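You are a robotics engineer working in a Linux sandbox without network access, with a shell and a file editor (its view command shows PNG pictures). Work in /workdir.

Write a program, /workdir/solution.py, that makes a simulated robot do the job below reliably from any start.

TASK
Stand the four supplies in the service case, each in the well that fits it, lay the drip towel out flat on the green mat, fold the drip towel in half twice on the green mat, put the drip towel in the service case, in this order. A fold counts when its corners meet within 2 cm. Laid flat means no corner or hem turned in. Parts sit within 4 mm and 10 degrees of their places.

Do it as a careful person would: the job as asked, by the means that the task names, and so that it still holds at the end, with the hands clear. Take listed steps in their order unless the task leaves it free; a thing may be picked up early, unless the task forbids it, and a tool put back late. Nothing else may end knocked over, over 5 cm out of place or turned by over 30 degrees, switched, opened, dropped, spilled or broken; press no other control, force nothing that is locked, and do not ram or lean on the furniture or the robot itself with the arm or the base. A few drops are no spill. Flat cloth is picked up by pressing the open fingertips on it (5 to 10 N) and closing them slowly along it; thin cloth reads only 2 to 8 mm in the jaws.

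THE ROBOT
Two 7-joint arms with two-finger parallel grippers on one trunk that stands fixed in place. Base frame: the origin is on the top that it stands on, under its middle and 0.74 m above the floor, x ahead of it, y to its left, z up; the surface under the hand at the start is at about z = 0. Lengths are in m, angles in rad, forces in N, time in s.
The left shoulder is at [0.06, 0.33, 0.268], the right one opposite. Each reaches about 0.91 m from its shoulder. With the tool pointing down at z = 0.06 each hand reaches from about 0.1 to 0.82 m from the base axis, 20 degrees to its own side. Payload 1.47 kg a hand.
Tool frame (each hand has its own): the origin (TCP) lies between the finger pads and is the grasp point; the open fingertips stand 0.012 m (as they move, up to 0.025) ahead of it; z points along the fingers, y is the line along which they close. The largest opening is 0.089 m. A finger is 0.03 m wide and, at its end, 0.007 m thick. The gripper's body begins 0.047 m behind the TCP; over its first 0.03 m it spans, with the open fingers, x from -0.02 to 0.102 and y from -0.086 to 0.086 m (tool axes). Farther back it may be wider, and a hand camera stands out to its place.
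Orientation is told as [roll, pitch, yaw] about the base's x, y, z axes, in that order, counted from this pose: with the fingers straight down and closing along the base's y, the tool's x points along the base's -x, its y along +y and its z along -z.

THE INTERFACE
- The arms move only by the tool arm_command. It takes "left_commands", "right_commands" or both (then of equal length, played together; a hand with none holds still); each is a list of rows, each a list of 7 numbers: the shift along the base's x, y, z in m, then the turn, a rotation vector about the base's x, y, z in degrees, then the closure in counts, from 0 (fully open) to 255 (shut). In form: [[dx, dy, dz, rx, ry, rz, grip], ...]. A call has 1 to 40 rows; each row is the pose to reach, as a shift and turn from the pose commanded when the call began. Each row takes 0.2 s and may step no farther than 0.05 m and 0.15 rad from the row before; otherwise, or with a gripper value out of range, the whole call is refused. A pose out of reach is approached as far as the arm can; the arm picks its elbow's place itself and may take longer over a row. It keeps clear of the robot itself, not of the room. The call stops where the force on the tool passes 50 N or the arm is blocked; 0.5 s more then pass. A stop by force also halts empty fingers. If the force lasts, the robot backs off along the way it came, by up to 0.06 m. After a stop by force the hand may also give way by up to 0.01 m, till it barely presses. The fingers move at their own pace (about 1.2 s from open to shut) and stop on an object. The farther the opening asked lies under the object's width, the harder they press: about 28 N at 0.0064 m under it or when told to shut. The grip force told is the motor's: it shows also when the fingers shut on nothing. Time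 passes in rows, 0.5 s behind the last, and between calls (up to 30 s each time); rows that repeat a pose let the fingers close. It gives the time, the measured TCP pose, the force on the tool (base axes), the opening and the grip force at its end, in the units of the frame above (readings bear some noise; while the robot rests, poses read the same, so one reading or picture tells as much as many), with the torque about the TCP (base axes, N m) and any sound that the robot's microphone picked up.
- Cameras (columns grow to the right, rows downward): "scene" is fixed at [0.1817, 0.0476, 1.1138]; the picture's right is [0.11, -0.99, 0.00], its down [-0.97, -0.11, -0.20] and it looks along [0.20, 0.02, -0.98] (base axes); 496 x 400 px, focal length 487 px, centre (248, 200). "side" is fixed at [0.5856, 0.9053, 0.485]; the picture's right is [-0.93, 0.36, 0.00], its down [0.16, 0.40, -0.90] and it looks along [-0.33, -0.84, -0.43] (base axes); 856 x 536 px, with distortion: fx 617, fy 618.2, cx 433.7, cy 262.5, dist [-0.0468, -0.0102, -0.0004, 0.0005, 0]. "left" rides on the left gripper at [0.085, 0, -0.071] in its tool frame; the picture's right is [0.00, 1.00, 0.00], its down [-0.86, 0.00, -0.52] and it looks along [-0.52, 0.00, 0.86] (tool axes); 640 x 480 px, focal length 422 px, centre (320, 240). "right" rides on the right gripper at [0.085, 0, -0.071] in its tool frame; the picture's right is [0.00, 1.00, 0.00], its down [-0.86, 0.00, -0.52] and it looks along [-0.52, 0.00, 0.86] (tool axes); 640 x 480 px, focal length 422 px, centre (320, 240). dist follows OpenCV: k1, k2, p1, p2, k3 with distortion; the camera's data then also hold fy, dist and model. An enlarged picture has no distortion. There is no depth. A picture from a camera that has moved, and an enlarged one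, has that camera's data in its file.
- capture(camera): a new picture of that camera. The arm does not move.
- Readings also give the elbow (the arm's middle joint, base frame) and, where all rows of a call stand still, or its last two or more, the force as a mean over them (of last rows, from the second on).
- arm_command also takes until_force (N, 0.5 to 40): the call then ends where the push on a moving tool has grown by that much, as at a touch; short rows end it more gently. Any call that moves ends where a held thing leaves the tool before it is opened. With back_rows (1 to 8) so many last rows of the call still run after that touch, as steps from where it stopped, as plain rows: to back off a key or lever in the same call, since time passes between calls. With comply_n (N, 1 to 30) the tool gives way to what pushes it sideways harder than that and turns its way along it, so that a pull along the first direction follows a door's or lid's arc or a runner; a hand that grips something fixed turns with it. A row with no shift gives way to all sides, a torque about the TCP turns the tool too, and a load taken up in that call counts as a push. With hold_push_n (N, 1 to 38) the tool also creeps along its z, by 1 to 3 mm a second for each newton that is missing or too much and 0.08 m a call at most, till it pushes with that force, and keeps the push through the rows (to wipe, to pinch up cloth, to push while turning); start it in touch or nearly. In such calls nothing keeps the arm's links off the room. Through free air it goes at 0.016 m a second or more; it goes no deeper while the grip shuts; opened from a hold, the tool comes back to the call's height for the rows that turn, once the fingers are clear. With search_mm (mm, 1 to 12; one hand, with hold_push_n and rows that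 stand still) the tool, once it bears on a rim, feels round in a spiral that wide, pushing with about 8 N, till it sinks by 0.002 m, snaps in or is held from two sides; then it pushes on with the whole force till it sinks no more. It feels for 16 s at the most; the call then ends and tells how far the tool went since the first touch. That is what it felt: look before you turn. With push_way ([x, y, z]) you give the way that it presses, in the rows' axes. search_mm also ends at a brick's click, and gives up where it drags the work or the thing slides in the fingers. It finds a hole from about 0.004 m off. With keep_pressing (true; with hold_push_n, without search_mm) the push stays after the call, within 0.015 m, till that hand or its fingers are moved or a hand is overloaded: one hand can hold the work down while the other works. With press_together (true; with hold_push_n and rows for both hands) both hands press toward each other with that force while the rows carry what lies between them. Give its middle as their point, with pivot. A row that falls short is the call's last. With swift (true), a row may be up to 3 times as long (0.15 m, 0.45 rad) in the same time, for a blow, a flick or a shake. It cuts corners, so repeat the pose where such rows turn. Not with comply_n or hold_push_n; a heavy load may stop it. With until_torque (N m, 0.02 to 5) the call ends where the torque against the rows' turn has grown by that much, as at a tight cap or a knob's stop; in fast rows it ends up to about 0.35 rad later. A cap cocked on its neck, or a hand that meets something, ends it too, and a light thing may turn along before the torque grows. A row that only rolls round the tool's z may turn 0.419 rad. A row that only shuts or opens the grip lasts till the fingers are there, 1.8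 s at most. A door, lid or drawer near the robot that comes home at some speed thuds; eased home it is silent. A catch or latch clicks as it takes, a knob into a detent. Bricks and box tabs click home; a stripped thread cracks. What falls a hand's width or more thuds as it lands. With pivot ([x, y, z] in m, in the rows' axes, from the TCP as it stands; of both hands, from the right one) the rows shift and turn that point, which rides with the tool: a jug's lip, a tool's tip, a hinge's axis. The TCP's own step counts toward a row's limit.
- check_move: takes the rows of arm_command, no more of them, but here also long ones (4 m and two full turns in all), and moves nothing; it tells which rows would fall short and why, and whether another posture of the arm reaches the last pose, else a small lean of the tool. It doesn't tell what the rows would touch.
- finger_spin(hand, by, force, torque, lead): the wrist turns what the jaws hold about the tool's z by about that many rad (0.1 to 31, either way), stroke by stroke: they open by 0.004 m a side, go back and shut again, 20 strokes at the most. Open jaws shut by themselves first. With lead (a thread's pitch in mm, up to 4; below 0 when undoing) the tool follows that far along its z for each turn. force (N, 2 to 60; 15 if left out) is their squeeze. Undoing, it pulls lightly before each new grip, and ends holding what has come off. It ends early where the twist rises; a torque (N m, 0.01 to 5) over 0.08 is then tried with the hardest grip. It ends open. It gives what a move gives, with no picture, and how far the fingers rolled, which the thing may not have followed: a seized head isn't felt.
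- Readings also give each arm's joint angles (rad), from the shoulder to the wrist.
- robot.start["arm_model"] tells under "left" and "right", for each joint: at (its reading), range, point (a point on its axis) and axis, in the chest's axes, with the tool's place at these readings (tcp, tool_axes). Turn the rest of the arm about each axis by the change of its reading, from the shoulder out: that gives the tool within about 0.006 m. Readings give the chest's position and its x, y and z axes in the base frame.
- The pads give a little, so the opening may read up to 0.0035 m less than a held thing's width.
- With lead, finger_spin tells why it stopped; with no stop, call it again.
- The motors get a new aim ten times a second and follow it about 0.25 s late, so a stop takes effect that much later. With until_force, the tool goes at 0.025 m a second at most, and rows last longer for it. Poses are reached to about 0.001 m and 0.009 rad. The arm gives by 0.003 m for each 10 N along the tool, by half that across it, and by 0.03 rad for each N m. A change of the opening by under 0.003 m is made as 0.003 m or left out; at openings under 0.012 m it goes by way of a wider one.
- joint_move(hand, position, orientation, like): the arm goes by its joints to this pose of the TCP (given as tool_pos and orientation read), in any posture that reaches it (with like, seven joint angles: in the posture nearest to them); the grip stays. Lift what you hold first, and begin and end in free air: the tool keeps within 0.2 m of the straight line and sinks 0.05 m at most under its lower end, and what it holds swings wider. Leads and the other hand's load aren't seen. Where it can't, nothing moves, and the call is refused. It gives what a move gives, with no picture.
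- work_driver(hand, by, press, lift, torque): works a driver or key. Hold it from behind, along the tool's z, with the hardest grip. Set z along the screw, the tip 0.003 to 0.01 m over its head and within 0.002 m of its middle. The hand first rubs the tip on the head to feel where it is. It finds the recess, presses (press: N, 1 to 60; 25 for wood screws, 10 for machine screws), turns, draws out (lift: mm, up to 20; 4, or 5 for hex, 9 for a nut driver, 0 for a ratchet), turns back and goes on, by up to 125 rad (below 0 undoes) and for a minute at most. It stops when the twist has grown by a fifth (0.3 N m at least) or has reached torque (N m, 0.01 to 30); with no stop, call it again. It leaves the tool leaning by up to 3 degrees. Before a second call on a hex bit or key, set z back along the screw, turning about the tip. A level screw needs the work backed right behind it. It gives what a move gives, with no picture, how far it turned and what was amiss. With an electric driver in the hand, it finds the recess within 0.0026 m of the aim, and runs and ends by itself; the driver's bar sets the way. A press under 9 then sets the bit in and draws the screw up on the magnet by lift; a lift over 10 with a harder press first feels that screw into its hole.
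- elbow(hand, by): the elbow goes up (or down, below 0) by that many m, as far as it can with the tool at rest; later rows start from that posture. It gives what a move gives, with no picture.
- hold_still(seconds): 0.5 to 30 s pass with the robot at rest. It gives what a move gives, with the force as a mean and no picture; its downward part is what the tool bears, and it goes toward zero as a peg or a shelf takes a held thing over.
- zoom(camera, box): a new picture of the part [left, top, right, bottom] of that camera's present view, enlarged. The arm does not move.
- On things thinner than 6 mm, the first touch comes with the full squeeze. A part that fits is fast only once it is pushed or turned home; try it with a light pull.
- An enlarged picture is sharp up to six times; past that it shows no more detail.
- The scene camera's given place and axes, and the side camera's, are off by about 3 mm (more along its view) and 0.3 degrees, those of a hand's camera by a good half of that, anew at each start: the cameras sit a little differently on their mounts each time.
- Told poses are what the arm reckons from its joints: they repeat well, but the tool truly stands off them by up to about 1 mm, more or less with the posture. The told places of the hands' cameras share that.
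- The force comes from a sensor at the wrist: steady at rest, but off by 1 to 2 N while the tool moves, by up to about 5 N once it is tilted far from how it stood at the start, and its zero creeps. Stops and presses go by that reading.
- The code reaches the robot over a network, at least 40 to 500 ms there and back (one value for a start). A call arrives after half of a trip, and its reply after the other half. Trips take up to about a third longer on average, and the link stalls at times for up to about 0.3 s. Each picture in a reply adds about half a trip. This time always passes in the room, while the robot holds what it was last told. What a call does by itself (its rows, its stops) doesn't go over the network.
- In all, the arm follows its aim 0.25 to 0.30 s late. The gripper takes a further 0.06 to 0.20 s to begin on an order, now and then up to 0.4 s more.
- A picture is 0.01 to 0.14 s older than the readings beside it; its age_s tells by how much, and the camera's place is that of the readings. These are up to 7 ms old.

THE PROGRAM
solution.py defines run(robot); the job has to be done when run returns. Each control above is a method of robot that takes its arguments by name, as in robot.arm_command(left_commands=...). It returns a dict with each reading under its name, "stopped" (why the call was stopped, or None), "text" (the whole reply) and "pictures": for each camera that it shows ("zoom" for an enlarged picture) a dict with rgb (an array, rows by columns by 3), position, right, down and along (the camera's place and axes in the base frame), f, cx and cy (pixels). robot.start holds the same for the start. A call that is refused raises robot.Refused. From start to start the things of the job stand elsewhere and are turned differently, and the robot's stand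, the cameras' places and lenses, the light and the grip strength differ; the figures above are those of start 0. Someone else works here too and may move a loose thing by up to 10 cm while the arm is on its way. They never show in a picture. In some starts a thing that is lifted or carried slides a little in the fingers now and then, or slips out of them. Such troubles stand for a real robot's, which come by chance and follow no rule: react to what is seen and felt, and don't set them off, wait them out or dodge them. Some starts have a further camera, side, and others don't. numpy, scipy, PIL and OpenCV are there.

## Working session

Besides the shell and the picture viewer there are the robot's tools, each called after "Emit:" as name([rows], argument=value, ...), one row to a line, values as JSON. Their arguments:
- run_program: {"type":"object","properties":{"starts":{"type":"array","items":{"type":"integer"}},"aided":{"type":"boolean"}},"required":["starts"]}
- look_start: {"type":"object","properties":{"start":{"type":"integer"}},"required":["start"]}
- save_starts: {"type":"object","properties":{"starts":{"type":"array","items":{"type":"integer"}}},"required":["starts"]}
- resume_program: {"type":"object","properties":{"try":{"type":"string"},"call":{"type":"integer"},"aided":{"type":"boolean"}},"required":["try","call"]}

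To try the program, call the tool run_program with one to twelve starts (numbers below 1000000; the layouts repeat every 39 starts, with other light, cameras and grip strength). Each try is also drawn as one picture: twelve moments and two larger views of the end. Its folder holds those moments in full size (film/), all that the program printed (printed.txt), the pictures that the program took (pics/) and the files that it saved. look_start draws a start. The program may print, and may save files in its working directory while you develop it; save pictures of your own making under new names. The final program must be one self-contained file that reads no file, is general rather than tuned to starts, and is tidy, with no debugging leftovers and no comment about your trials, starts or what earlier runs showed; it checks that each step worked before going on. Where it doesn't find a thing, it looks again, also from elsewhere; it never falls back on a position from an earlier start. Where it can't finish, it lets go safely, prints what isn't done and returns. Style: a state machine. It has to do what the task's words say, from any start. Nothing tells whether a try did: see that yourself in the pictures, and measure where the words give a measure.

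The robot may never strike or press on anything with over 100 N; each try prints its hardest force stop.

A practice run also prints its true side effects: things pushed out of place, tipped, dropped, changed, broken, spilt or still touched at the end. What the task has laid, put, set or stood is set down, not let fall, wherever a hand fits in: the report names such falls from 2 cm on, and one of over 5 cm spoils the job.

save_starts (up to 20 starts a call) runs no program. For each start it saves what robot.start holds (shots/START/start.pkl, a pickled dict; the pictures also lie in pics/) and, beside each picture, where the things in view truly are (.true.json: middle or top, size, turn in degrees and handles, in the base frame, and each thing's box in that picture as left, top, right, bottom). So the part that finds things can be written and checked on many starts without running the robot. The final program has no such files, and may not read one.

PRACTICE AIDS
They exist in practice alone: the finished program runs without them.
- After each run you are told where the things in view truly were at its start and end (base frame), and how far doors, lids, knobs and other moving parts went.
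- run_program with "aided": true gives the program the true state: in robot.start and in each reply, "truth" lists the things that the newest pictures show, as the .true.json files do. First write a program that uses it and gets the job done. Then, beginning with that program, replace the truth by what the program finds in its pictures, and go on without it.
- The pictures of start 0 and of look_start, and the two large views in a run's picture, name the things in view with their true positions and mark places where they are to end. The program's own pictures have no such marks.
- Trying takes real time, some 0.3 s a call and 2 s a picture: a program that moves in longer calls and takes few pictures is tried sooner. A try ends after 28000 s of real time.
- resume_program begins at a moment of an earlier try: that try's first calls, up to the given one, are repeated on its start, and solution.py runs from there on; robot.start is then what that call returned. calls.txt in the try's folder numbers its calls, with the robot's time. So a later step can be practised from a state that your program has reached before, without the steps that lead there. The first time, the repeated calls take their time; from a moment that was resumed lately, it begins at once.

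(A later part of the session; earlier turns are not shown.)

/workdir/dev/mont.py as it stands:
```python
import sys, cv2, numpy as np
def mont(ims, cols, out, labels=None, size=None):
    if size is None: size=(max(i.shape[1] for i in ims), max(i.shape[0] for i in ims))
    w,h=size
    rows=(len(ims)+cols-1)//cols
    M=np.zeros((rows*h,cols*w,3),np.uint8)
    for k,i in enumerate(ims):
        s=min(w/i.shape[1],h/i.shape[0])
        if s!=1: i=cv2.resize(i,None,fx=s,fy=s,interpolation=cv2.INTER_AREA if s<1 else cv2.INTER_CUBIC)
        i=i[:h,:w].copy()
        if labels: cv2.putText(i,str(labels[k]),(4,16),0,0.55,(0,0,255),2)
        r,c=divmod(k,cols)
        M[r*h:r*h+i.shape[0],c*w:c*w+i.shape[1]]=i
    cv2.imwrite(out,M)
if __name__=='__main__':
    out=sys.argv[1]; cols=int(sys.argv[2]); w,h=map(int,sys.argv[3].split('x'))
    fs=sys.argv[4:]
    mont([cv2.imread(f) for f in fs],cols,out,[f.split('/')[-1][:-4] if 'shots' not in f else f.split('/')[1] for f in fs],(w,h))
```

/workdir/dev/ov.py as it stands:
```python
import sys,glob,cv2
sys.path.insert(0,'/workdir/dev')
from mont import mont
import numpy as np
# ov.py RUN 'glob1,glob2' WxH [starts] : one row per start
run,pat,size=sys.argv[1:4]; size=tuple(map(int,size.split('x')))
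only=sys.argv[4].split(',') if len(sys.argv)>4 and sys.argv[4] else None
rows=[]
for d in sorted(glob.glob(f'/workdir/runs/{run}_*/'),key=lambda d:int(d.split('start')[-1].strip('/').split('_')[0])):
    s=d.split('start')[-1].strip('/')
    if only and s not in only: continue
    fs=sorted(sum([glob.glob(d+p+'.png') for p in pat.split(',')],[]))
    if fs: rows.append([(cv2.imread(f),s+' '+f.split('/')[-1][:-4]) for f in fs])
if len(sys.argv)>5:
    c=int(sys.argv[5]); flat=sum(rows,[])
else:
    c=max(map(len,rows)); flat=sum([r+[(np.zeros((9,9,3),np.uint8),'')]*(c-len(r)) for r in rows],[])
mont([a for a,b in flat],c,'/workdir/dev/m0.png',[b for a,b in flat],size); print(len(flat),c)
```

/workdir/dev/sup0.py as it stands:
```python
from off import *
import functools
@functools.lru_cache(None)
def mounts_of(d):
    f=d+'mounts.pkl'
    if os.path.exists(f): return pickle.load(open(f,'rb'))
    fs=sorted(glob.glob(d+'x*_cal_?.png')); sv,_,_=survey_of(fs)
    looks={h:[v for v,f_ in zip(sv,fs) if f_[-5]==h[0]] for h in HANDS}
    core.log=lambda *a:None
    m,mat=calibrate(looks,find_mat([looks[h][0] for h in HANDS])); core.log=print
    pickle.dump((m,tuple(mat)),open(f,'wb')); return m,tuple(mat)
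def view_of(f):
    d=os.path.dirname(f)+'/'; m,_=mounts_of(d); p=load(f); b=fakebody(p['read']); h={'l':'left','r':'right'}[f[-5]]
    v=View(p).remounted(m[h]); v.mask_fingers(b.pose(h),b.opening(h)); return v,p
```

Emit:
run_program(starts=[0,2,4,9,10,14,17,24,29,35,38,21], aided=true)

```text
start 0: the program ran to its end; ended at 198 s after 87 calls; force stops 0; side effects: none; picture: runs/028_start0/film.png
truly, at the start (base frame, m): service case middle [0.318, 0.353, 0.015], turned -75.0 degrees; inhibitor bottle middle [0.541, 0.398, 0.04], turned 104.0 degrees; dye dropper middle [0.529, 0.448, 0.036], turned 104.0 degrees; test strip tub middle [0.568, 0.288, 0.032], turned 104.0 degrees; power bridge middle [0.555, 0.343, 0.024], turned 154.0 degrees; drip towel middle [0.413, -0.248, 0.019], its own corners [[0.484, -0.247, 0.001], [0.403, -0.164, 0.001], [0.355, -0.176, 0.001], [0.382, -0.396, 0.002]], 29% lying open; green mat top [0.37, 0.015, 0.0], turned -90.0 degrees; service case top [0.342, 0.359, 0.004], turned -75.0 degrees; brown supply tray middle [0.548, 0.371, 0.005], turned 104.0 degrees; fan nut middle [0.488, 0.52, 0.012], turned -90.0 degrees; fan nut middle [0.446, 0.52, 0.012], turned -90.0 degrees; fan nut middle [0.404, 0.52, 0.012], turned -90.0 degrees; fan nut middle [0.362, 0.52, 0.012], turned -90.0 degrees; finger guard middle [0.51, 0.645, 0.008], turned 95.0 degrees; fan hub middle [0.298, 0.52, 0.014], turned 90.0 degrees; radiator fan middle [0.345, 0.635, 0.013], turned 94.0 degrees
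truly, at the end (base frame, m): service case middle [0.319, 0.353, 0.015], turned -75.0 degrees; inhibitor bottle middle [0.204, 0.397, 0.04], turned 88.0 degrees; dye dropper middle [0.215, 0.356, 0.036], turned 88.0 degrees; test strip tub middle [0.224, 0.316, 0.032], turned 105.0 degrees; power bridge middle [0.237, 0.266, 0.024], turned 105.0 degrees; drip towel middle [0.413, -0.248, 0.019], its own corners [[0.484, -0.247, 0.001], [0.403, -0.164, 0.001], [0.355, -0.176, 0.001], [0.382, -0.396, 0.002]], 29% lying open; green mat top [0.37, 0.015, 0.0], turned -90.0 degrees; service case top [0.342, 0.359, 0.004], turned -75.0 degrees; fan nut middle [0.404, 0.52, 0.012], turned -90.0 degrees; fan nut middle [0.362, 0.52, 0.012], turned -90.0 degrees; fan nut middle [0.446, 0.52, 0.012], turned -90.0 degrees; fan nut middle [0.488, 0.52, 0.012], turned -90.0 degrees; fan hub middle [0.298, 0.52, 0.014], turned 90.0 degrees; brown supply tray middle [0.548, 0.371, 0.005], turned 104.0 degrees; drain valve middle [0.31, -0.69, 0.024], turned -90.0 degrees; orange bent tube middle [0.184, -0.724, 0.051], turned 90.0 degrees

start 2: the program ran to its end; ended at 75 s after 45 calls; force stops 0; side effects: none; picture: runs/028_start2/film.png
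truly, at the start (base frame, m): service case middle [0.29, 0.319, 0.015], turned 76.0 degrees; inhibitor bottle middle [0.55, 0.309, 0.04], turned 96.0 degrees; dye dropper middle [0.544, 0.361, 0.036], turned 96.0 degrees; test strip tub middle [0.561, 0.197, 0.032], turned 96.0 degrees; power bridge middle [0.555, 0.253, 0.024], turned 146.0 degrees; drip towel middle [0.427, -0.332, 0.018], its own corners [[0.493, -0.332, 0.001], [0.421, -0.263, 0.001], [0.376, -0.252, 0.001], [0.389, -0.46, 0.002]], 27% lying open; green mat top [0.37, -0.035, 0.0], turned -90.0 degrees; service case top [0.266, 0.325, 0.004], turned 76.0 degrees; brown supply tray middle [0.552, 0.281, 0.005], turned 96.0 degrees; fan nut middle [0.446, 0.47, 0.012], turned -90.0 degrees; fan nut middle [0.404, 0.47, 0.012], turned -90.0 degrees; fan nut middle [0.488, 0.47, 0.012], turned -90.0 degrees; fan nut middle [0.362, 0.47, 0.012], turned -90.0 degrees; fan hub middle [0.298, 0.47, 0.014], turned 90.0 degrees; radiator fan middle [0.345, 0.585, 0.013], turned 94.0 degrees; finger guard middle [0.51, 0.595, 0.008], turned 95.0 degrees
truly, at the end (base frame, m): service case middle [0.289, 0.319, 0.015], turned 76.0 degrees; inhibitor bottle middle [0.55, 0.309, 0.04], turned 96.0 degrees; dye dropper middle [0.544, 0.361, 0.036], turned 96.0 degrees; test strip tub middle [0.561, 0.197, 0.032], turned 96.0 degrees; power bridge middle [0.403, 0.361, 0.03], turned 76.0 degrees; drip towel middle [0.427, -0.332, 0.018], its own corners [[0.493, -0.332, 0.001], [0.421, -0.263, 0.001], [0.376, -0.252, 0.001], [0.389, -0.46, 0.002]], 27% lying open; green mat top [0.37, -0.035, 0.0], turned -90.0 degrees; service case top [0.265, 0.325, 0.004], turned 76.0 degrees; fan nut middle [0.404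, 0.47, 0.012], turned -90.0 degrees; fan nut middle [0.362, 0.47, 0.012], turned -90.0 degrees; fan nut middle [0.446, 0.47, 0.012], turned -90.0 degrees; fan nut middle [0.488, 0.47, 0.012], turned -90.0 degrees; fan hub middle [0.298, 0.47, 0.014], turned 90.0 degrees; brown supply tray middle [0.552, 0.281, 0.005], turned 96.0 degrees; radiator fan middle [0.345, 0.585, 0.013], turned 94.0 degrees; heat sensor middle [0.31, -0.78, 0.02], turned -90.0 degrees

start 4: the program ran to its end; ended at 87 s after 42 calls; force stops 0; side effects: none; picture: runs/028_start4/film.png
truly, at the start (base frame, m): service case middle [0.332, 0.338, 0.015], turned -152.0 degrees; inhibitor bottle middle [0.541, 0.366, 0.04], turned 95.0 degrees; dye dropper middle [0.536, 0.418, 0.036], turned 95.0 degrees; test strip tub middle [0.55, 0.253, 0.032], turned 95.0 degrees; power bridge middle [0.546, 0.31, 0.024], turned 145.0 degrees; drip towel middle [0.405, -0.298, 0.02], its own corners [[0.458, -0.345, 0.001], [0.438, -0.245, 0.001], [0.395, -0.196, 0.001], [0.272, -0.372, 0.001]], 27% lying open; green mat top [0.37, 0.015, 0.0], turned -90.0 degrees; service case top [0.343, 0.316, 0.004], turned -152.0 degrees; brown supply tray middle [0.543, 0.338, 0.005], turned 95.0 degrees; fan nut middle [0.404, 0.52, 0.012], turned -90.0 degrees; fan nut middle [0.446, 0.52, 0.012], turned -90.0 degrees; fan nut middle [0.362, 0.52, 0.012], turned -90.0 degrees; fan nut middle [0.488, 0.52, 0.012], turned -90.0 degrees; fan hub middle [0.298, 0.52, 0.014], turned 90.0 degrees; radiator fan middle [0.345, 0.635, 0.013], turned 94.0 degrees
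truly, at the end (base frame, m): service case middle [0.332, 0.338, 0.015], turned -152.0 degrees; inhibitor bottle middle [0.541, 0.366, 0.04], turned 95.0 degrees; dye dropper middle [0.537, 0.418, 0.036], turned 95.0 degrees; test strip tub middle [0.551, 0.253, 0.032], turned 95.0 degrees; power bridge middle [0.553, 0.328, 0.014], turned 143.0 degrees; drip towel middle [0.405, -0.298, 0.02], its own corners [[0.458, -0.345, 0.001], [0.438, -0.245, 0.001], [0.395, -0.196, 0.001], [0.272, -0.372, 0.001]], 27% lying open; green mat top [0.37, 0.015, 0.0], turned -90.0 degrees; service case top [0.343, 0.316, 0.004], turned -152.0 degrees; fan nut middle [0.404, 0.52, 0.012], turned -90.0 degrees; fan nut middle [0.362, 0.52, 0.012], turned -90.0 degrees; fan nut middle [0.446, 0.52, 0.012], turned -90.0 degrees; fan nut middle [0.488, 0.52, 0.012], turned -90.0 degrees; fan hub middle [0.298, 0.52, 0.014], turned 90.0 degrees; brown supply tray middle [0.543, 0.338, 0.005], turned 95.0 degrees; radiator fan middle [0.345, 0.635, 0.013], turned 94.0 degrees; orange bent tube middle [0.184, -0.724, 0.051], turned 90.0 degrees

start 9: the program ran to its end; ended at 314 s after 151 calls; force stops 0; side effects: cooler leaflet was pushed out of place; picture: runs/028_start9/film.png
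truly, at the start (base frame, m): service case middle [0.326, 0.342, 0.015], turned -89.0 degrees; inhibitor bottle middle [0.512, 0.348, 0.04], turned 88.0 degrees; dye dropper middle [0.513, 0.4, 0.036], turned 88.0 degrees; test strip tub middle [0.508, 0.235, 0.032], turned 88.0 degrees; power bridge middle [0.51, 0.292, 0.024], turned 138.0 degrees; drip towel middle [0.466, -0.325, 0.021], its own corners [[0.532, -0.344, 0.001], [0.476, -0.245, 0.001], [0.432, -0.243, 0.001], [0.369, -0.433, 0.002]], 27% lying open; green mat top [0.37, -0.035, 0.0], turned -90.0 degrees; service case top [0.35, 0.342, 0.004], turned -89.0 degrees; brown supply tray middle [0.511, 0.32, 0.005], turned 88.0 degrees; fan nut middle [0.404, 0.47, 0.012], turned -90.0 degrees; fan nut middle [0.446, 0.47, 0.012], turned -90.0 degrees; fan nut middle [0.362, 0.47, 0.012], turned -90.0 degrees; fan nut middle [0.488, 0.47, 0.012], turned -90.0 degrees; fan hub middle [0.298, 0.47, 0.014], turned 90.0 degrees
truly, at the end (base frame, m): service case middle [0.323, 0.344, 0.015], turned -91.0 degrees; inhibitor bottle middle [0.224, 0.419, 0.04], turned 108.0 degrees; dye dropper middle [0.224, 0.375, 0.036], turned 82.0 degrees; test strip tub middle [0.222, 0.334, 0.032], turned 179.0 degrees; power bridge middle [0.222, 0.282, 0.024], turned 90.0 degrees; drip towel middle [0.466, -0.325, 0.021], its own corners [[0.532, -0.344, 0.001], [0.476, -0.245, 0.001], [0.432, -0.243, 0.001], [0.369, -0.433, 0.002]], 27% lying open; green mat top [0.37, -0.035, 0.0], turned -90.0 degrees; service case top [0.347, 0.344, 0.004], turned -91.0 degrees; fan nut middle [0.446, 0.47, 0.012], turned -90.0 degrees; fan nut middle [0.488, 0.47, 0.012], turned -90.0 degrees; fan nut middle [0.404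, 0.47, 0.012], turned -90.0 degrees; fan nut middle [0.362, 0.47, 0.012], turned -90.0 degrees; finger guard middle [0.51, 0.595, 0.008], turned 95.0 degrees; fan hub middle [0.298, 0.47, 0.014], turned 90.0 degrees; radiator fan middle [0.345, 0.585, 0.013], turned 94.0 degrees; brown supply tray middle [0.511, 0.32, 0.005], turned 88.0 degrees

start 10: the program ran to its end; ended at 256 s after 111 calls; force stops 0; side effects: none; picture: runs/028_start10/film.png
truly, at the start (base frame, m): service case middle [0.318, 0.259, 0.015], turned -147.0 degrees; inhibitor bottle middle [0.539, 0.3, 0.04], turned 101.0 degrees; dye dropper middle [0.53, 0.351, 0.036], turned 101.0 degrees; test strip tub middle [0.561, 0.189, 0.032], turned 101.0 degrees; power bridge middle [0.55, 0.245, 0.024], turned 151.0 degrees; drip towel middle [0.429, -0.354, 0.019], its own corners [[0.495, -0.382, 0.001], [0.456, -0.285, 0.001], [0.413, -0.263, 0.001], [0.318, -0.468, 0.002]], 30% lying open; green mat top [0.37, -0.035, 0.0], turned -90.0 degrees; service case top [0.331, 0.238, 0.004], turned -147.0 degrees; brown supply tray middle [0.545, 0.272, 0.005], turned 101.0 degrees; fan nut middle [0.404, 0.47, 0.012], turned -90.0 degrees; fan nut middle [0.446, 0.47, 0.012], turned -90.0 degrees; fan nut middle [0.362, 0.47, 0.012], turned -90.0 degrees; fan nut middle [0.488, 0.47, 0.012], turned -90.0 degrees; fan hub middle [0.298, 0.47, 0.014], turned 90.0 degrees
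truly, at the end (base frame, m): service case middle [0.318, 0.259, 0.015], turned -147.0 degrees; inhibitor bottle middle [0.324, 0.382, 0.04], turned 108.0 degrees; dye dropper middle [0.288, 0.359, 0.036], turned 104.0 degrees; test strip tub middle [0.254, 0.337, 0.032], turned 32.0 degrees; power bridge middle [0.21, 0.31, 0.024], turned 33.0 degrees; drip towel middle [0.429, -0.354, 0.019], its own corners [[0.495, -0.382, 0.001], [0.456, -0.285, 0.001], [0.413, -0.263, 0.001], [0.318, -0.468, 0.002]], 30% lying open; green mat top [0.37, -0.035, 0.0], turned -90.0 degrees; service case top [0.331, 0.238, 0.004], turned -147.0 degrees; fan nut middle [0.362, 0.47, 0.012], turned -90.0 degrees; fan nut middle [0.404, 0.47, 0.012], turned -90.0 degrees; fan nut middle [0.446, 0.47, 0.012], turned -90.0 degrees; brown supply tray middle [0.545, 0.272, 0.005], turned 101.0 degrees; fan hub middle [0.298, 0.47, 0.014], turned 90.0 degrees; fan nut middle [0.488, 0.47, 0.012], turned -90.0 degrees; radiator fan middle [0.345, 0.585, 0.013], turned 94.0 degrees; drain valve middle [0.31, -0.74, 0.024], turned -90.0 degrees

start 14: the program ran to its end; ended at 212 s after 93 calls; force stops 0; side effects: none; picture: runs/028_start14/film.png
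truly, at the start (base frame, m): service case middle [0.342, 0.387, 0.015], turned -90.0 degrees; inhibitor bottle middle [0.569, 0.367, 0.04], turned 92.0 degrees; dye dropper middle [0.567, 0.419, 0.036], turned 92.0 degrees; test strip tub middle [0.574, 0.254, 0.032], turned 92.0 degrees; power bridge middle [0.571, 0.311, 0.024], turned 142.0 degrees; drip towel middle [0.426, -0.281, 0.018], its own corners [[0.495, -0.3, 0.001], [0.44, -0.202, 0.001], [0.384, -0.187, 0.001], [0.312, -0.374, 0.001]], 26% lying open; green mat top [0.37, 0.015, 0.0], turned -90.0 degrees; service case top [0.367, 0.387, 0.004], turned -90.0 degrees; brown supply tray middle [0.57, 0.339, 0.005], turned 92.0 degrees; fan nut middle [0.404, 0.52, 0.012], turned -90.0 degrees; fan nut middle [0.362, 0.52, 0.012], turned -90.0 degrees; fan nut middle [0.446, 0.52, 0.012], turned -90.0 degrees; fan hub middle [0.298, 0.52, 0.014], turned 90.0 degrees; fan nut middle [0.488, 0.52, 0.012], turned -90.0 degrees
truly, at the end (base frame, m): service case middle [0.342, 0.386, 0.015], turned -90.0 degrees; inhibitor bottle middle [0.243, 0.46, 0.04], turned 123.0 degrees; dye dropper middle [0.241, 0.417, 0.036], turned 121.0 degrees; test strip tub middle [0.241, 0.375, 0.032], turned -179.0 degrees; power bridge middle [0.242, 0.323, 0.024], turned 90.0 degrees; drip towel middle [0.426, -0.281, 0.018], its own corners [[0.495, -0.3, 0.001], [0.44, -0.202, 0.001], [0.384, -0.187, 0.001], [0.312, -0.374, 0.001]], 26% lying open; green mat top [0.37, 0.015, 0.0], turned -90.0 degrees; service case top [0.367, 0.386, 0.004], turned -90.0 degrees; fan nut middle [0.404, 0.52, 0.012], turned -90.0 degrees; fan nut middle [0.362, 0.52, 0.012], turned -90.0 degrees; fan nut middle [0.446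, 0.52, 0.012], turned -90.0 degrees; fan hub middle [0.298, 0.52, 0.014], turned 90.0 degrees; fan nut middle [0.488, 0.52, 0.012], turned -90.0 degrees; drain valve middle [0.31, -0.69, 0.024], turned -90.0 degrees; brown supply tray middle [0.57, 0.339, 0.005], turned 92.0 degrees; heat sensor middle [0.31, -0.73, 0.02], turned -90.0 degrees

start 17: the program ran to its end; ended at 226 s after 110 calls; force stops 0; side effects: none; picture: runs/028_start17/film.png
truly, at the start (base frame, m): service case middle [0.305, 0.227, 0.015], turned 133.0 degrees; inhibitor bottle middle [0.534, 0.261, 0.04], turned 88.0 degrees; dye dropper middle [0.536, 0.313, 0.036], turned 88.0 degrees; test strip tub middle [0.53, 0.149, 0.032], turned 88.0 degrees; power bridge middle [0.532, 0.205, 0.024], turned 138.0 degrees; drip towel middle [0.435, -0.405, 0.02], its own corners [[0.496, -0.429, 0.001], [0.452, -0.32, 0.001], [0.409, -0.314, 0.001], [0.347, -0.517, 0.002]], 25% lying open; green mat top [0.37, -0.085, 0.0], turned -90.0 degrees; service case top [0.287, 0.21, 0.004], turned 133.0 degrees; brown supply tray middle [0.533, 0.233, 0.005], turned 88.0 degrees; fan nut middle [0.446, 0.42, 0.012], turned -90.0 degrees; fan nut middle [0.404, 0.42, 0.012], turned -90.0 degrees; fan nut middle [0.488, 0.42, 0.012], turned -90.0 degrees; fan nut middle [0.362, 0.42, 0.012], turned -90.0 degrees; fan hub middle [0.298, 0.42, 0.014], turned 90.0 degrees
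truly, at the end (base frame, m): service case middle [0.304, 0.227, 0.015], turned 133.0 degrees; inhibitor bottle middle [0.534, 0.261, 0.04], turned 88.0 degrees; dye dropper middle [0.397, 0.274, 0.036], turned 70.0 degrees; test strip tub middle [0.369, 0.305, 0.032], turned 134.0 degrees; power bridge middle [0.333, 0.344, 0.024], turned 134.0 degrees; drip towel middle [0.435, -0.405, 0.02], its own corners [[0.496, -0.429, 0.001], [0.452, -0.32, 0.001], [0.409, -0.314, 0.001], [0.347, -0.517, 0.002]], 25% lying open; green mat top [0.37, -0.085, 0.0], turned -90.0 degrees; service case top [0.286, 0.21, 0.004], turned 133.0 degrees; fan nut middle [0.404, 0.42, 0.012], turned -90.0 degrees; fan nut middle [0.362, 0.42, 0.012], turned -90.0 degrees; brown supply tray middle [0.533, 0.233, 0.005], turned 88.0 degrees; fan nut middle [0.446, 0.42, 0.012], turned -90.0 degrees; fan nut middle [0.488, 0.42, 0.012], turned -90.0 degrees; fan hub middle [0.298, 0.42, 0.014], turned 90.0 degrees; radiator fan middle [0.345, 0.535, 0.013], turned 94.0 degrees; finger guard middle [0.51, 0.545, 0.008], turned 95.0 degrees

start 24: the program ran to its end; ended at 189 s after 95 calls; force stops 0; side effects: none; picture: runs/028_start24/film.png
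truly, at the start (base frame, m): service case middle [0.309, 0.315, 0.015], turned 140.0 degrees; inhibitor bottle middle [0.549, 0.369, 0.04], turned 79.0 degrees; dye dropper middle [0.558, 0.42, 0.036], turned 79.0 degrees; test strip tub middle [0.528, 0.258, 0.032], turned 79.0 degrees; power bridge middle [0.538, 0.314, 0.024], turned 129.0 degrees; drip towel middle [0.404, -0.268, 0.02], its own corners [[0.466, -0.295, 0.001], [0.425, -0.191, 0.001], [0.36, -0.182, 0.001], [0.304, -0.391, 0.001]], 27% lying open; green mat top [0.37, 0.015, 0.0], turned -90.0 degrees; service case top [0.293, 0.296, 0.004], turned 140.0 degrees; brown supply tray middle [0.543, 0.341, 0.005], turned 79.0 degrees; fan nut middle [0.404, 0.52, 0.012], turned -90.0 degrees; fan nut middle [0.362, 0.52, 0.012], turned -90.0 degrees; fan nut middle [0.446, 0.52, 0.012], turned -90.0 degrees; fan nut middle [0.488, 0.52, 0.012], turned -90.0 degrees; fan hub middle [0.298, 0.52, 0.014], turned 90.0 degrees
truly, at the end (base frame, m): service case middle [0.308, 0.315, 0.015], turned 140.0 degrees; inhibitor bottle middle [0.43, 0.346, 0.04], turned 69.0 degrees; dye dropper middle [0.394, 0.373, 0.036], turned 70.0 degrees; test strip tub middle [0.364, 0.4, 0.032], turned 140.0 degrees; power bridge middle [0.323, 0.433, 0.024], turned 140.0 degrees; drip towel middle [0.404, -0.268, 0.02], its own corners [[0.466, -0.295, 0.001], [0.425, -0.191, 0.001], [0.36, -0.182, 0.001], [0.304, -0.391, 0.001]], 27% lying open; green mat top [0.37, 0.015, 0.0], turned -90.0 degrees; service case top [0.292, 0.296, 0.004], turned 140.0 degrees; fan nut middle [0.404, 0.52, 0.012], turned -90.0 degrees; fan nut middle [0.362, 0.52, 0.012], turned -90.0 degrees; fan nut middle [0.446, 0.52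, 0.012], turned -90.0 degrees; fan nut middle [0.488, 0.52, 0.012], turned -90.0 degrees; fan hub middle [0.298, 0.52, 0.014], turned 90.0 degrees; brown supply tray middle [0.543, 0.342, 0.005], turned 79.0 degrees; radiator fan middle [0.345, 0.635, 0.013], turned 94.0 degrees; orange bent tube middle [0.184, -0.724, 0.051], turned 90.0 degrees

start 29: the program ran to its end; ended at 354 s after 169 calls; force stops 0; side effects: none; picture: runs/028_start29/film.png
truly, at the start (base frame, m): service case middle [0.321, 0.397, 0.015], turned -76.0 degrees; inhibitor bottle middle [0.555, 0.446, 0.04], turned 87.0 degrees; dye dropper middle [0.558, 0.497, 0.036], turned 87.0 degrees; test strip tub middle [0.549, 0.333, 0.032], turned 87.0 degrees; power bridge middle [0.552, 0.39, 0.024], turned 137.0 degrees; drip towel middle [0.409, -0.232, 0.021], its own corners [[0.478, -0.25, 0.001], [0.421, -0.154, 0.001], [0.356, -0.141, 0.001], [0.325, -0.353, 0.003]], 29% lying open; green mat top [0.37, 0.065, 0.0], turned -90.0 degrees; service case top [0.345, 0.403, 0.004], turned -76.0 degrees; brown supply tray middle [0.554, 0.418, 0.005], turned 87.0 degrees; fan nut middle [0.488, 0.57, 0.012], turned -90.0 degrees; fan nut middle [0.446, 0.57, 0.012], turned -90.0 degrees; fan nut middle [0.404, 0.57, 0.012], turned -90.0 degrees; fan nut middle [0.362, 0.57, 0.012], turned -90.0 degrees; fan hub middle [0.298, 0.57, 0.014], turned 90.0 degrees; finger guard middle [0.51, 0.695, 0.008], turned 95.0 degrees; radiator fan middle [0.345, 0.685, 0.013], turned 94.0 degrees
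truly, at the end (base frame, m): service case middle [0.318, 0.397, 0.015], turned -77.0 degrees; inhibitor bottle middle [0.204, 0.445, 0.04], turned 10.0 degrees; dye dropper middle [0.214, 0.404, 0.036], turned 70.0 degrees; test strip tub middle [0.224, 0.363, 0.032], turned 103.0 degrees; power bridge middle [0.235, 0.311, 0.024], turned 103.0 degrees; drip towel middle [0.409, -0.232, 0.021], its own corners [[0.478, -0.25, 0.001], [0.421, -0.154, 0.001], [0.356, -0.141, 0.001], [0.325, -0.353, 0.003]], 29% lying open; green mat top [0.37, 0.065, 0.0], turned -90.0 degrees; service case top [0.342, 0.402, 0.004], turned -77.0 degrees; fan hub middle [0.298, 0.57, 0.014], turned 90.0 degrees; fan nut middle [0.362, 0.57, 0.012], turned -90.0 degrees; fan nut middle [0.404, 0.57, 0.012], turned -90.0 degrees; fan nut middle [0.446, 0.57, 0.012], turned -90.0 degrees; radiator fan middle [0.345, 0.685, 0.013], turned 94.0 degrees; fan nut middle [0.488, 0.57, 0.012], turned -90.0 degrees; drain valve middle [0.31, -0.64, 0.024], turned -90.0 degrees; brown supply tray middle [0.553, 0.418, 0.005], turned 87.0 degrees

start 35: the program ran to its end; ended at 168 s after 98 calls; force stops 0; side effects: none; picture: runs/028_start35/film.png
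truly, at the start (base frame, m): service case middle [0.317, 0.314, 0.015], turned -115.0 degrees; inhibitor bottle middle [0.551, 0.398, 0.04], turned 90.0 degrees; dye dropper middle [0.55, 0.45, 0.036], turned 90.0 degrees; test strip tub middle [0.551, 0.285, 0.032], turned 90.0 degrees; power bridge middle [0.551, 0.342, 0.024], turned 140.0 degrees; drip towel middle [0.42, -0.264, 0.022], its own corners [[0.466, -0.321, 0.001], [0.45, -0.213, 0.001], [0.408, -0.166, 0.001], [0.313, -0.337, 0.019]], 24% lying open; green mat top [0.37, 0.015, 0.0], turned -90.0 degrees; service case top [0.339, 0.304, 0.004], turned -115.0 degrees; brown supply tray middle [0.551, 0.37, 0.005], turned 90.0 degrees; fan nut middle [0.446, 0.52, 0.012], turned -90.0 degrees; fan nut middle [0.404, 0.52, 0.012], turned -90.0 degrees; fan nut middle [0.488, 0.52, 0.012], turned -90.0 degrees; fan nut middle [0.362, 0.52, 0.012], turned -90.0 degrees; fan hub middle [0.298, 0.52, 0.014], turned 90.0 degrees; radiator fan middle [0.345, 0.635, 0.013], turned 94.0 degrees; finger guard middle [0.51, 0.645, 0.008], turned 95.0 degrees
truly, at the end (base frame, m): service case middle [0.317, 0.315, 0.015], turned -115.0 degrees; inhibitor bottle middle [0.257, 0.424, 0.04], turned 65.0 degrees; dye dropper middle [0.239, 0.386, 0.036], turned 64.0 degrees; test strip tub middle [0.222, 0.349, 0.032], turned -115.0 degrees; power bridge middle [0.199, 0.301, 0.024], turned 65.0 degrees; drip towel middle [0.42, -0.264, 0.022], its own corners [[0.466, -0.321, 0.001], [0.45, -0.213, 0.001], [0.408, -0.166, 0.001], [0.313, -0.337, 0.019]], 24% lying open; green mat top [0.37, 0.015, 0.0], turned -90.0 degrees; service case top [0.339, 0.304, 0.004], turned -115.0 degrees; fan nut middle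 [0.404, 0.52, 0.012], turned -90.0 degrees; fan nut middle [0.362, 0.52, 0.012], turned -90.0 degrees; fan nut middle [0.446, 0.52, 0.012], turned -90.0 degrees; fan nut middle [0.488, 0.52, 0.012], turned -90.0 degrees; fan hub middle [0.298, 0.52, 0.014], turned 90.0 degrees; brown supply tray middle [0.55, 0.37, 0.005], turned 90.0 degrees; radiator fan middle [0.345, 0.635, 0.013], turned 94.0 degrees; orange bent tube middle [0.184, -0.724, 0.051], turned 90.0 degrees

start 38: the program ran to its end; ended at 285 s after 165 calls; force stops 0; side effects: none; picture: runs/028_start38/film.png
truly, at the start (base frame, m): service case middle [0.326, 0.441, 0.015], turned -90.0 degrees; inhibitor bottle middle [0.504, 0.401, 0.04], turned 90.0 degrees; dye dropper middle [0.504, 0.453, 0.036], turned 90.0 degrees; test strip tub middle [0.505, 0.288, 0.032], turned 90.0 degrees; power bridge middle [0.504, 0.345, 0.024], turned 140.0 degrees; drip towel middle [0.362, -0.238, 0.019], its own corners [[0.434, -0.278, 0.001], [0.391, -0.165, 0.001], [0.361, -0.156, 0.001], [0.215, -0.31, 0.001]], 30% lying open; green mat top [0.32, 0.065, 0.0], turned -90.0 degrees; service case top [0.351, 0.441, 0.004], turned -90.0 degrees; brown supply tray middle [0.504, 0.373, 0.005], turned 90.0 degrees; fan nut middle [0.396, 0.57, 0.012], turned -90.0 degrees; fan nut middle [0.354, 0.57, 0.012], turned -90.0 degrees; fan nut middle [0.438, 0.57, 0.012], turned -90.0 degrees; fan nut middle [0.312, 0.57, 0.012], turned -90.0 degrees; fan hub middle [0.248, 0.57, 0.014], turned 90.0 degrees; radiator fan middle [0.295, 0.685, 0.013], turned 94.0 degrees; finger guard middle [0.46, 0.695, 0.008], turned 95.0 degrees
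truly, at the end (base frame, m): service case middle [0.324, 0.44, 0.015], turned -90.0 degrees; inhibitor bottle middle [0.224, 0.511, 0.04], turned -151.0 degrees; dye dropper middle [0.224, 0.469, 0.036], turned 123.0 degrees; test strip tub middle [0.223, 0.428, 0.032], turned 90.0 degrees; power bridge middle [0.224, 0.374, 0.024], turned 90.0 degrees; drip towel middle [0.362, -0.238, 0.019], its own corners [[0.434, -0.278, 0.001], [0.391, -0.165, 0.001], [0.361, -0.156, 0.001], [0.215, -0.31, 0.001]], 30% lying open; green mat top [0.32, 0.065, 0.0], turned -90.0 degrees; service case top [0.349, 0.44, 0.004], turned -90.0 degrees; fan hub middle [0.248, 0.57, 0.014], turned 90.0 degrees; fan nut middle [0.312, 0.57, 0.012], turned -90.0 degrees; fan nut middle [0.354, 0.57, 0.012], turned -90.0 degrees; fan nut middle [0.396, 0.57, 0.012], turned -90.0 degrees; radiator fan middle [0.295, 0.685, 0.013], turned 94.0 degrees; fan nut middle [0.438, 0.57, 0.012], turned -90.0 degrees; finger guard middle [0.46, 0.695, 0.008], turned 95.0 degrees; brown supply tray middle [0.504, 0.373, 0.005], turned 90.0 degrees

start 21: the program ran to its end; ended at 162 s after 85 calls; force stops 0; side effects: none; picture: runs/028_start21/film.png
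truly, at the start (base frame, m): service case middle [0.308, 0.364, 0.015], turned 92.0 degrees; inhibitor bottle middle [0.508, 0.353, 0.04], turned 93.0 degrees; dye dropper middle [0.506, 0.405, 0.036], turned 93.0 degrees; test strip tub middle [0.513, 0.24, 0.032], turned 93.0 degrees; power bridge middle [0.511, 0.297, 0.024], turned 143.0 degrees; drip towel middle [0.482, -0.294, 0.017], its own corners [[0.533, -0.332, 0.001], [0.523, -0.225, 0.001], [0.473, -0.189, 0.001], [0.347, -0.379, 0.001]], 28% lying open; green mat top [0.37, 0.015, 0.0], turned -90.0 degrees; service case top [0.284, 0.363, 0.004], turned 92.0 degrees; brown supply tray middle [0.51, 0.325, 0.005], turned 93.0 degrees; fan nut middle [0.362, 0.52, 0.012], turned -90.0 degrees; fan nut middle [0.404, 0.52, 0.012], turned -90.0 degrees; fan hub middle [0.298, 0.52, 0.014], turned 90.0 degrees; fan nut middle [0.446, 0.52, 0.012], turned -90.0 degrees; fan nut middle [0.488, 0.52, 0.012], turned -90.0 degrees
truly, at the end (base frame, m): service case middle [0.308, 0.363, 0.015], turned 92.0 degrees; inhibitor bottle middle [0.412, 0.293, 0.04], turned 95.0 degrees; dye dropper middle [0.41, 0.336, 0.036], turned 104.0 degrees; test strip tub middle [0.409, 0.377, 0.032], turned 92.0 degrees; power bridge middle [0.406, 0.431, 0.024], turned -88.0 degrees; drip towel middle [0.482, -0.294, 0.017], its own corners [[0.533, -0.332, 0.001], [0.523, -0.225, 0.001], [0.473, -0.189, 0.001], [0.347, -0.379, 0.001]], 28% lying open; green mat top [0.37, 0.015, 0.0], turned -90.0 degrees; service case top [0.284, 0.362, 0.004], turned 92.0 degrees; fan nut middle [0.404, 0.52, 0.012], turned -90.0 degrees; fan nut middle [0.362, 0.52, 0.012], turned -90.0 degrees; fan nut middle [0.446,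 0.52, 0.012], turned -90.0 degrees; brown supply tray middle [0.51, 0.325, 0.005], turned 92.0 degrees; fan nut middle [0.488, 0.52, 0.012], turned -90.0 degrees; fan hub middle [0.298, 0.52, 0.014], turned 90.0 degrees; drain valve middle [0.31, -0.69, 0.024], turned -90.0 degrees; orange bent tube middle [0.184, -0.724, 0.051], turned 90.0 degrees
```

```bash
cd /workdir; for s in 0 2 4 9 17; do echo "=== $s"; grep -E "^(todo|SETBACK|STOOD|lowered|searched|Trace|.*Error)" runs/028_start$s/log.txt | cut -c1-150 | tr '\n' ';'; echo; done; grep -vE "^(found|case|calib|enter| +true| \[| +\[)" runs/028_start2/log.txt | sed -n 25,75p | cut -c1-330
```

```text
=== 0
todo ['power bridge', 'test strip tub', 'dye dropper', 'inhibitor bottle'] seen 4;lowered 0.0161;searched [-0.001 -0.    -0.   ];STOOD power bridge;todo ['test strip tub', 'dye dropper', 'inhibitor bottle'] seen 4;lowered 0.015;searched [-0.001  0.001 -0.001];STOOD test strip tub;todo ['dye dropper', 'inhibitor bottle'] seen 4;lowered 0.0002;STOOD dye dropper;todo ['inhibitor bottle'] seen 4;lowered 0.0006;STOOD inhibitor bottle;todo [] seen 4;
=== 2
todo ['power bridge', 'test strip tub', 'dye dropper', 'inhibitor bottle'] seen 4;lowered 0.0144;searched [-0.    -0.004 -0.001];STOOD power bridge;todo ['power bridge', 'test strip tub', 'dye dropper', 'inhibitor bottle'] seen 4;SETBACK no posture reaches the place;todo ['power bridge', 'test strip tub', 'dye dropper', 'inhibitor bottle'] seen 4;SETBACK no posture reaches the place;todo ['power bridge', 'test strip tub', 'dye dropper', 'inhibitor bottle'] seen 4;SETBACK no posture reaches the place;
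=== 4
todo ['power bridge', 'test strip tub', 'dye dropper', 'inhibitor bottle'] seen 4;SETBACK the service case is no longer there;todo ['power bridge', 'test strip tub', 'dye dropper', 'inhibitor bottle'] seen 4;SETBACK no posture reaches the place;todo ['power bridge', 'test strip tub', 'dye dropper', 'inhibitor bottle'] seen 4;SETBACK no posture reaches the place;
=== 9
todo ['power bridge', 'test strip tub', 'dye dropper', 'inhibitor bottle'] seen 4;lowered 0.022;searched [-0.003 -0.001  0.018];lowered 0.0183;searched [0.    0.    0.017];lowered 0.0229;searched [-0.001  0.002  0.001];STOOD power bridge;todo ['test strip tub', 'dye dropper', 'inhibitor bottle'] seen 4;lowered -0.0001;STOOD test strip tub;todo ['dye dropper', 'inhibitor bottle'] seen 4;lowered 0.0135;searched [-0.    -0.    -0.001];STOOD dye dropper;todo ['inhibitor bottle'] seen 4;lowered 0.0035;STOOD inhibitor bottle;SETBACK the service case is not in view;SETBACK the service case is not in view;SETBACK the service case is not in view;
=== 17
todo ['power bridge', 'test strip tub', 'dye dropper', 'inhibitor bottle'] seen 4;lowered -0.0013;STOOD power bridge;todo ['test strip tub', 'dye dropper', 'inhibitor bottle'] seen 4;lowered 0.0147;searched [-0.002  0.003 -0.   ];STOOD test strip tub;todo ['dye dropper', 'inhibitor bottle'] seen 4;lowered -0.0001;STOOD dye dropper;todo ['dye dropper', 'inhibitor bottle'] seen 4;lowered 0.0005;STOOD dye dropper;todo ['dye dropper', 'inhibitor bottle'] seen 4;SETBACK the hand met something on its way to the dye dropper;todo ['dye dropper', 'inhibitor bottle'] seen 4;SETBACK the hand met something on its way to the dye dropper;todo ['dye dropper', 'inhibitor bottle'] seen 4;SETBACK the hand met something on its way to the dye dropper;
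  #21 [45.4/64] arm_c8 {'until_force': 5.0} | l [0.554 0.254 0.05 ] [0.   0.25 2.55] F=[ 0.3  0.2 -0.1] w=0.0276 g=0.1 q=[-0.6  0.4  0.7  2.3 -0.4  0.3 -0.2]  
  #22 [46.8/67] arm_c1  | l [0.554 0.254 0.05 ] [0.   0.25 2.55] F=[ 0.5  0.2 -0.1] w=0.012 g=28.0 q=[-0.6  0.4  0.7  2.3 -0.4  0.3 -0.2]  
  #23 x009_bridge_l
held power bridge Thing(model=<<run_path>.Model object at 0x7f92bf265010>, pose=Pose(p=array([0.554, 0.253, 0.004]), R=array([[-0.83 , -0.558, -0.001],
  #24 [48.0/69] arm_c2  | l [0.554 0.254 0.088] [0.   0.25 2.55] F=[ 0.9  0.3 -0.2] w=0.012 g=28.2 q=[-0.8  0.3  0.9  2.3 -0.3  0.4 -0.3]  
  #25 [50.6/72] arm_c10  | l [0.402 0.357 0.088] [-0.    0.25  1.33] F=[-0.3  1.  -0.2] w=0.012 g=27.5 q=[-2.   0.5  1.7  2.6 -0.4  0.8 -1.7]  
  #26 x010_bridge_l
aim power bridge Thing(model=<<run_path>.Model object at 0x7f92bf265010>, pose=Pose(p=array([0.401, 0.357, 0.042]), R=array([[ 0.238, -0.971, -0.002],
aim case Thing(model=<<run_path>.Model object at 0x7f92bf203680>, pose=Pose(p=array([0.388, 0.296, 0.   ]), R=array([[ 0.236, -0.972,  0.   ],
  #27 [51.9/75] arm_c2  | l [0.406 0.373 0.077] [0.   0.5  1.33] F=[ 0.2  1.7 -0.8] w=0.012 g=27.9 q=[-1.8  0.7  1.4  2.4 -0.3  0.9 -1.9]  
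  #28 [53.6/78] arm_c13 {'until_force': 4.0} | l [0.407 0.373 0.07 ] [0.   0.5  1.33] F=[-0.1  1.6  0.1] w=0.012 g=27.3 q=[-1.8  0.7  1.4  2.5 -0.3  0.9 -1.9] STOP stopped in row 6 (left hand): the force on the tool changed by as much as was asked; the commanded pose now lies on the  
lowered 0.0144
  #29 [59.1/86] arm_c2 {'hold_push_n': 9.0, 'search_mm': 4.0, 'push_way': [0, 0, -1]} | l [0.406 0.369 0.054] [0.   0.51 1.33] F=[0.5 0.9 0.1] w=0.012 g=28.1 q=[-1.7  0.7  1.4  2.5 -0.4  0.9 -1.9] STOP stopped in row 2 (left hand): it sank and bears again, or is held from two sides; the commanded pose is now the measured ['the l
searched [-0.    -0.004 -0.001]
  #30 [60.3/88] arm_c1  | l [0.406 0.369 0.054] [0.   0.51 1.33] F=[ 0.7  1.2 -0.4] w=0.0199 g=0.1 q=[-1.7  0.7  1.4  2.5 -0.4  0.9 -1.9]  
  #31 [61.5/89] arm_c3  | l [0.405 0.369 0.1  ] [0.   0.51 1.33] F=[ 0.2  1.3 -0.7] w=0.0199 g=0.1 q=[-1.9  0.7  1.6  2.4 -0.3  1.  -1.9]  
  #32 [63.5/91] arm_c7  | l [0.478 0.305 0.179] [0.   0.26 1.95] F=[ 0.4  1.  -0.4] w=0.0199 g=0.0 q=[-2.   0.4  2.   2.4 -0.2  0.8 -1.1]  
STOOD power bridge
  #33 [65.5/93] joint  dq=0.02 | l [0.4   0.339 0.359] [-0.    0.46  1.57] F=[ 1.2  1.  -1.2] w=0.0199 g=0.1 q=[-1.9  1.1  2.2  2.1 -0.4  1.6 -1. ]  
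  #34 [67.3/95] arm_c1  | l [0.4   0.339 0.359] [0.   0.46 1.57] F=[ 0.4  1.2 -0.9] w=0.0888 g=0.1 q=[-1.9  1.1  2.2  2.1 -0.4  1.6 -1. ]  
  #35 x011_survey_l
todo ['power bridge', 'test strip tub', 'dye dropper', 'inhibitor bottle'] seen 4
SETBACK no posture reaches the place
  #36 [68.5/98] arm_c1  | l [0.4   0.339 0.359] [0.   0.46 1.57] F=[ 0.4  1.2 -0.8] w=0.0888 g=0.1 q=[-1.9  1.1  2.2  2.1 -0.4  1.6 -1. ]  
  #37 [69.3/98] arm_c1  | l [0.4   0.339 0.359] [0.   0.46 1.57] F=[ 0.2  1.1 -0.9] w=0.0888 g=0.1 q=[-1.9  1.1  2.2  2.1 -0.4  1.6 -1. ]  
  #38 [70.4/100] joint  dq=0.00 | l [0.4   0.339 0.359] [0.   0.46 1.57] F=[ 0.2  1.1 -0.5] w=0.0888 g=0.0 q=[-1.8  1.2  2.2  2.1 -0.5  1.6 -1. ]  
  #39 x012_survey_l
todo ['power bridge', 'test strip tub', 'dye dropper', 'inhibitor bottle'] seen 4
SETBACK no posture reaches the place
  #40 [71.6/102] arm_c1  | l [0.4   0.339 0.359] [0.   0.46 1.57] F=[ 0.1  1.2 -0.6] w=0.0888 g=0.1 q=[-1.8  1.2  2.2  2.1 -0.5  1.6 -1. ]  
  #41 [72.3/103] arm_c1  | l [0.4   0.339 0.359] [0.   0.46 1.57] F=[ 0.1  1.2 -0.5] w=0.0888 g=0.0 q=[-1.8  1.2  2.2  2.1 -0.5  1.6 -1. ]  
  #42 [73.4/105] joint  dq=0.00 | l [0.4   0.339 0.359] [0.   0.46 1.57] F=[ 0.1  1.1 -0.6] w=0.0888 g=0.0 q=[-1.8  1.2  2.2  2.1 -0.5  1.6 -1. ]  
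  #43 x013_survey_l
todo ['power bridge', 'test strip tub', 'dye dropper', 'inhibitor bottle'] seen 4
SETBACK no posture reaches the place
  #44 [74.6/107] arm_c1  | l [0.4   0.339 0.359] [0.   0.46 1.57] F=[ 0.   1.2 -0.7] w=0.0888 g=0.0 q=[-1.8  1.2  2.2  2.1 -0.5  1.6 -1. ]  
  #45 [75.4/108] arm_c1  | l [0.4   0.339 0.359] [0.   0.46 1.57] F=[ 0.2  1.3 -0.6] w=0.0888 g=0.1 q=[-1.8  1.2  2.2  2.1 -0.5  1.6 -1. ]  
END
```

```bash
cd /workdir; cat dev/sup2.py | head -30; python3 dev/ov.py 028 'x*_bridge_l,x*_tub_l' 320x240 0,2,4,9,17 6; for s in 0 2 4 9 10 14 17 21 24 29 35 38; do echo -n "$s: "; grep -E "^(SETBACK|STOOD|lowered|searched|Trace|.*Error)" runs/028_start$s/log.txt | cut -c1-150 | tr '\n' ';' | sed 's/lowered/L/g; s/searched/S/g; s/STOOD/OK/g'; echo; done
```

```text
from sup0 import *
def mk(kind,q):
    if kind=='test strip tub': return Model([Solid(ring((q[0],)*2,0),ring((q[0],)*2,q[1])),Solid(ring((q[2],)*2,q[1]),ring((q[2],)*2,q[3]))])
    if kind=='power bridge': return Model([Solid(ring((q[0],q[1]),0),ring((q[0],q[1]),q[2]))])
    return Model([Solid(ring(q[0],0),ring(q[0],q[1]),ring(q[4],q[2])),Solid(ring(q[3],q[2]),ring(q[3],q[5]))])
Q={'test strip tub':[24,48,25,56],'power bridge':[52,12,30],'inhibitor bottle':[28,48,55,17,16,71],'dye dropper':[21,44,48,16,15,64]}
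def draw(v,things,name=None,others=(),k=3,box=None):
    im=cv2.resize(v.rgb[...,::-1],None,fx=k,fy=k,interpolation=cv2.INTER_CUBIC); U=[]
    for t in things:
        sp,_=t.sight(v,[o for o in list(things)+list(others) if o is not t]); u=(v.project(sp)+0.5)*k-0.5; U.append(u)
        for x in u: cv2.circle(im,tuple(np.round(x).astype(int)),1,(255,0,255),-1)
    U=np.vstack(U); a=np.maximum(U.min(0)-25,0).astype(int); b=(U.max(0)+25).astype(int)
    return im[a[1]:b[1],a[0]:b[0]]
if __name__=='__main__':
    from mont import mont
    data=[]
    for S in (0,1,2,3,4,5,6,7,8,13,20,26):
        for f in sorted(glob.glob(f'/workdir/runs/024_start{S}/x*_tray_l.png')):
            v,p=view_of(f); data.append((S,v,{n:upright(at(TT(p,n)['centre'],0.004),np.radians(TT(p,n)['yaw'])) for n in Q if TT(p,n)}))
    t0=time.time(); ims=[]
    for n,q in Q.items():
        q=np.array(q,float); T=[(v,P[n]) for S,v,P in data if n in P]; rz=0.05*(len(q)<6)
        for it in range(2):
            m=mk(n,q/1000); F=[Thing(m,P).fitted([v],(.005,.005,0,0,0,rz)) for v,P in T]
            print(n,q,'score',np.round([f.score for f in F],2).min(),np.mean([f.score for f in F]).round(3),'err',np.std([(f.pose.p-P.p)[:2] for f,(v,P) in zip(F,T)],0)*1000,time.time()-t0)
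            def val(q):
                m=mk(n,q/1000); tr=np.zeros((25,6)); tr[:,:2]=np.mgrid[-2:3,-2:3].reshape(2,-1).T*0.00025
                return np.mean([(lambda t:t.match([(v,*t.sight(v,()))],tr,0.9).max())(Thing(m,f.pose)) for f,(v,P) in zip(F,T)])
            for k in range(len(q)):
                ds=np.array([-1,-0.5,0,0.5,1])*(1 if q[k]<29 or (k==0) else 2); q[k]+=ds[np.argmax([val(q+d*np.eye(len(q))[k]) for d in ds])]
26 6
0: L 0.0161;S [-0.001 -0.    -0.   ];OK power bridge;L 0.015;S [-0.001  0.001 -0.001];OK test strip tub;L 0.0002;OK dye dropper;L 0.0006;OK inhibitor bottle;
2: L 0.0144;S [-0.    -0.004 -0.001];OK power bridge;SETBACK no posture reaches the place;SETBACK no posture reaches the place;SETBACK no posture reaches the place;
4: SETBACK the service case is no longer there;SETBACK no posture reaches the place;SETBACK no posture reaches the place;
9: L 0.022;S [-0.003 -0.001  0.018];L 0.0183;S [0.    0.    0.017];L 0.0229;S [-0.001  0.002  0.001];OK power bridge;L -0.0001;OK test strip tub;L 0.0135;S [-0.    -0.    -0.001];OK dye dropper;L 0.0035;OK inhibitor bottle;SETBACK the service case is not in view;SETBACK the service case is not in view;SETBACK the service case is not in view;
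10: L 0.016;S [-0.002  0.    -0.   ];OK power bridge;L 0.0012;OK test strip tub;L 0.0139;S [ 0. -0.  0.];OK dye dropper;SETBACK the service case is no longer there;L 0.0005;OK inhibitor bottle;
14: L 0.0139;S [0.004 0.002 0.011];L 0.014;S [-0.002 -0.004 -0.002];OK power bridge;L 0.0133;S [-0.005 -0.001 -0.002];OK test strip tub;L -0.0051;OK dye dropper;L -0.0026;OK inhibitor bottle;
17: L -0.0013;OK power bridge;L 0.0147;S [-0.002  0.003 -0.   ];OK test strip tub;L -0.0001;OK dye dropper;L 0.0005;OK dye dropper;SETBACK the hand met something on its way to the dye dropper;SETBACK the hand met something on its way to the dye dropper;SETBACK the hand met something on its way to the dye dropper;
21: L -0.0008;OK power bridge;L -0.0023;OK test strip tub;L -0.0007;OK dye dropper;L -0.0012;OK inhibitor bottle;
24: L 0.0164;S [-0.002 -0.001  0.   ];OK power bridge;L 0.0151;S [ 0.  0. -0.];OK test strip tub;SETBACK the dye dropper is no longer there;L 0.0007;OK dye dropper;L -0.0002;OK inhibitor bottle;
29: L 0.0158;S [-0.002 -0.001 -0.   ];OK power bridge;L 0.0167;S [-0.002  0.004  0.001];OK test strip tub;L -0.0007;OK dye dropper;L 0.0152;S [-0.001  0.001  0.   ];OK inhibitor bottle;L -0.0008;OK inhibitor bottle;L -0.0016;OK inhibitor bottle;L -0.0019;OK inhibitor bottle;L -0.0021;OK inhibitor bottle;SETBACK the inhibitor bottle is no longer there;
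35: L 0.016;S [-0.001  0.     0.   ];SETBACK the left hand did not arrive;L 0.0157;S [-0.001  0.003 -0.   ];OK test strip tub;L -0.0;OK dye dropper;L 0.0005;OK inhibitor bottle;
38: SETBACK the service case is no longer there;L 0.0153;S [ 0.001 -0.003 -0.   ];OK power bridge;L 0.0169;S [-0.003 -0.001  0.001];OK test strip tub;L 0.0015;OK dye dropper;L 0.0005;OK inhibitor bottle;L 0.0007;OK inhibitor bottle;L 0.0003;OK inhibitor bottle;L 0.0009;OK inhibitor bottle;SETBACK the inhibitor bottle is no longer there;
```

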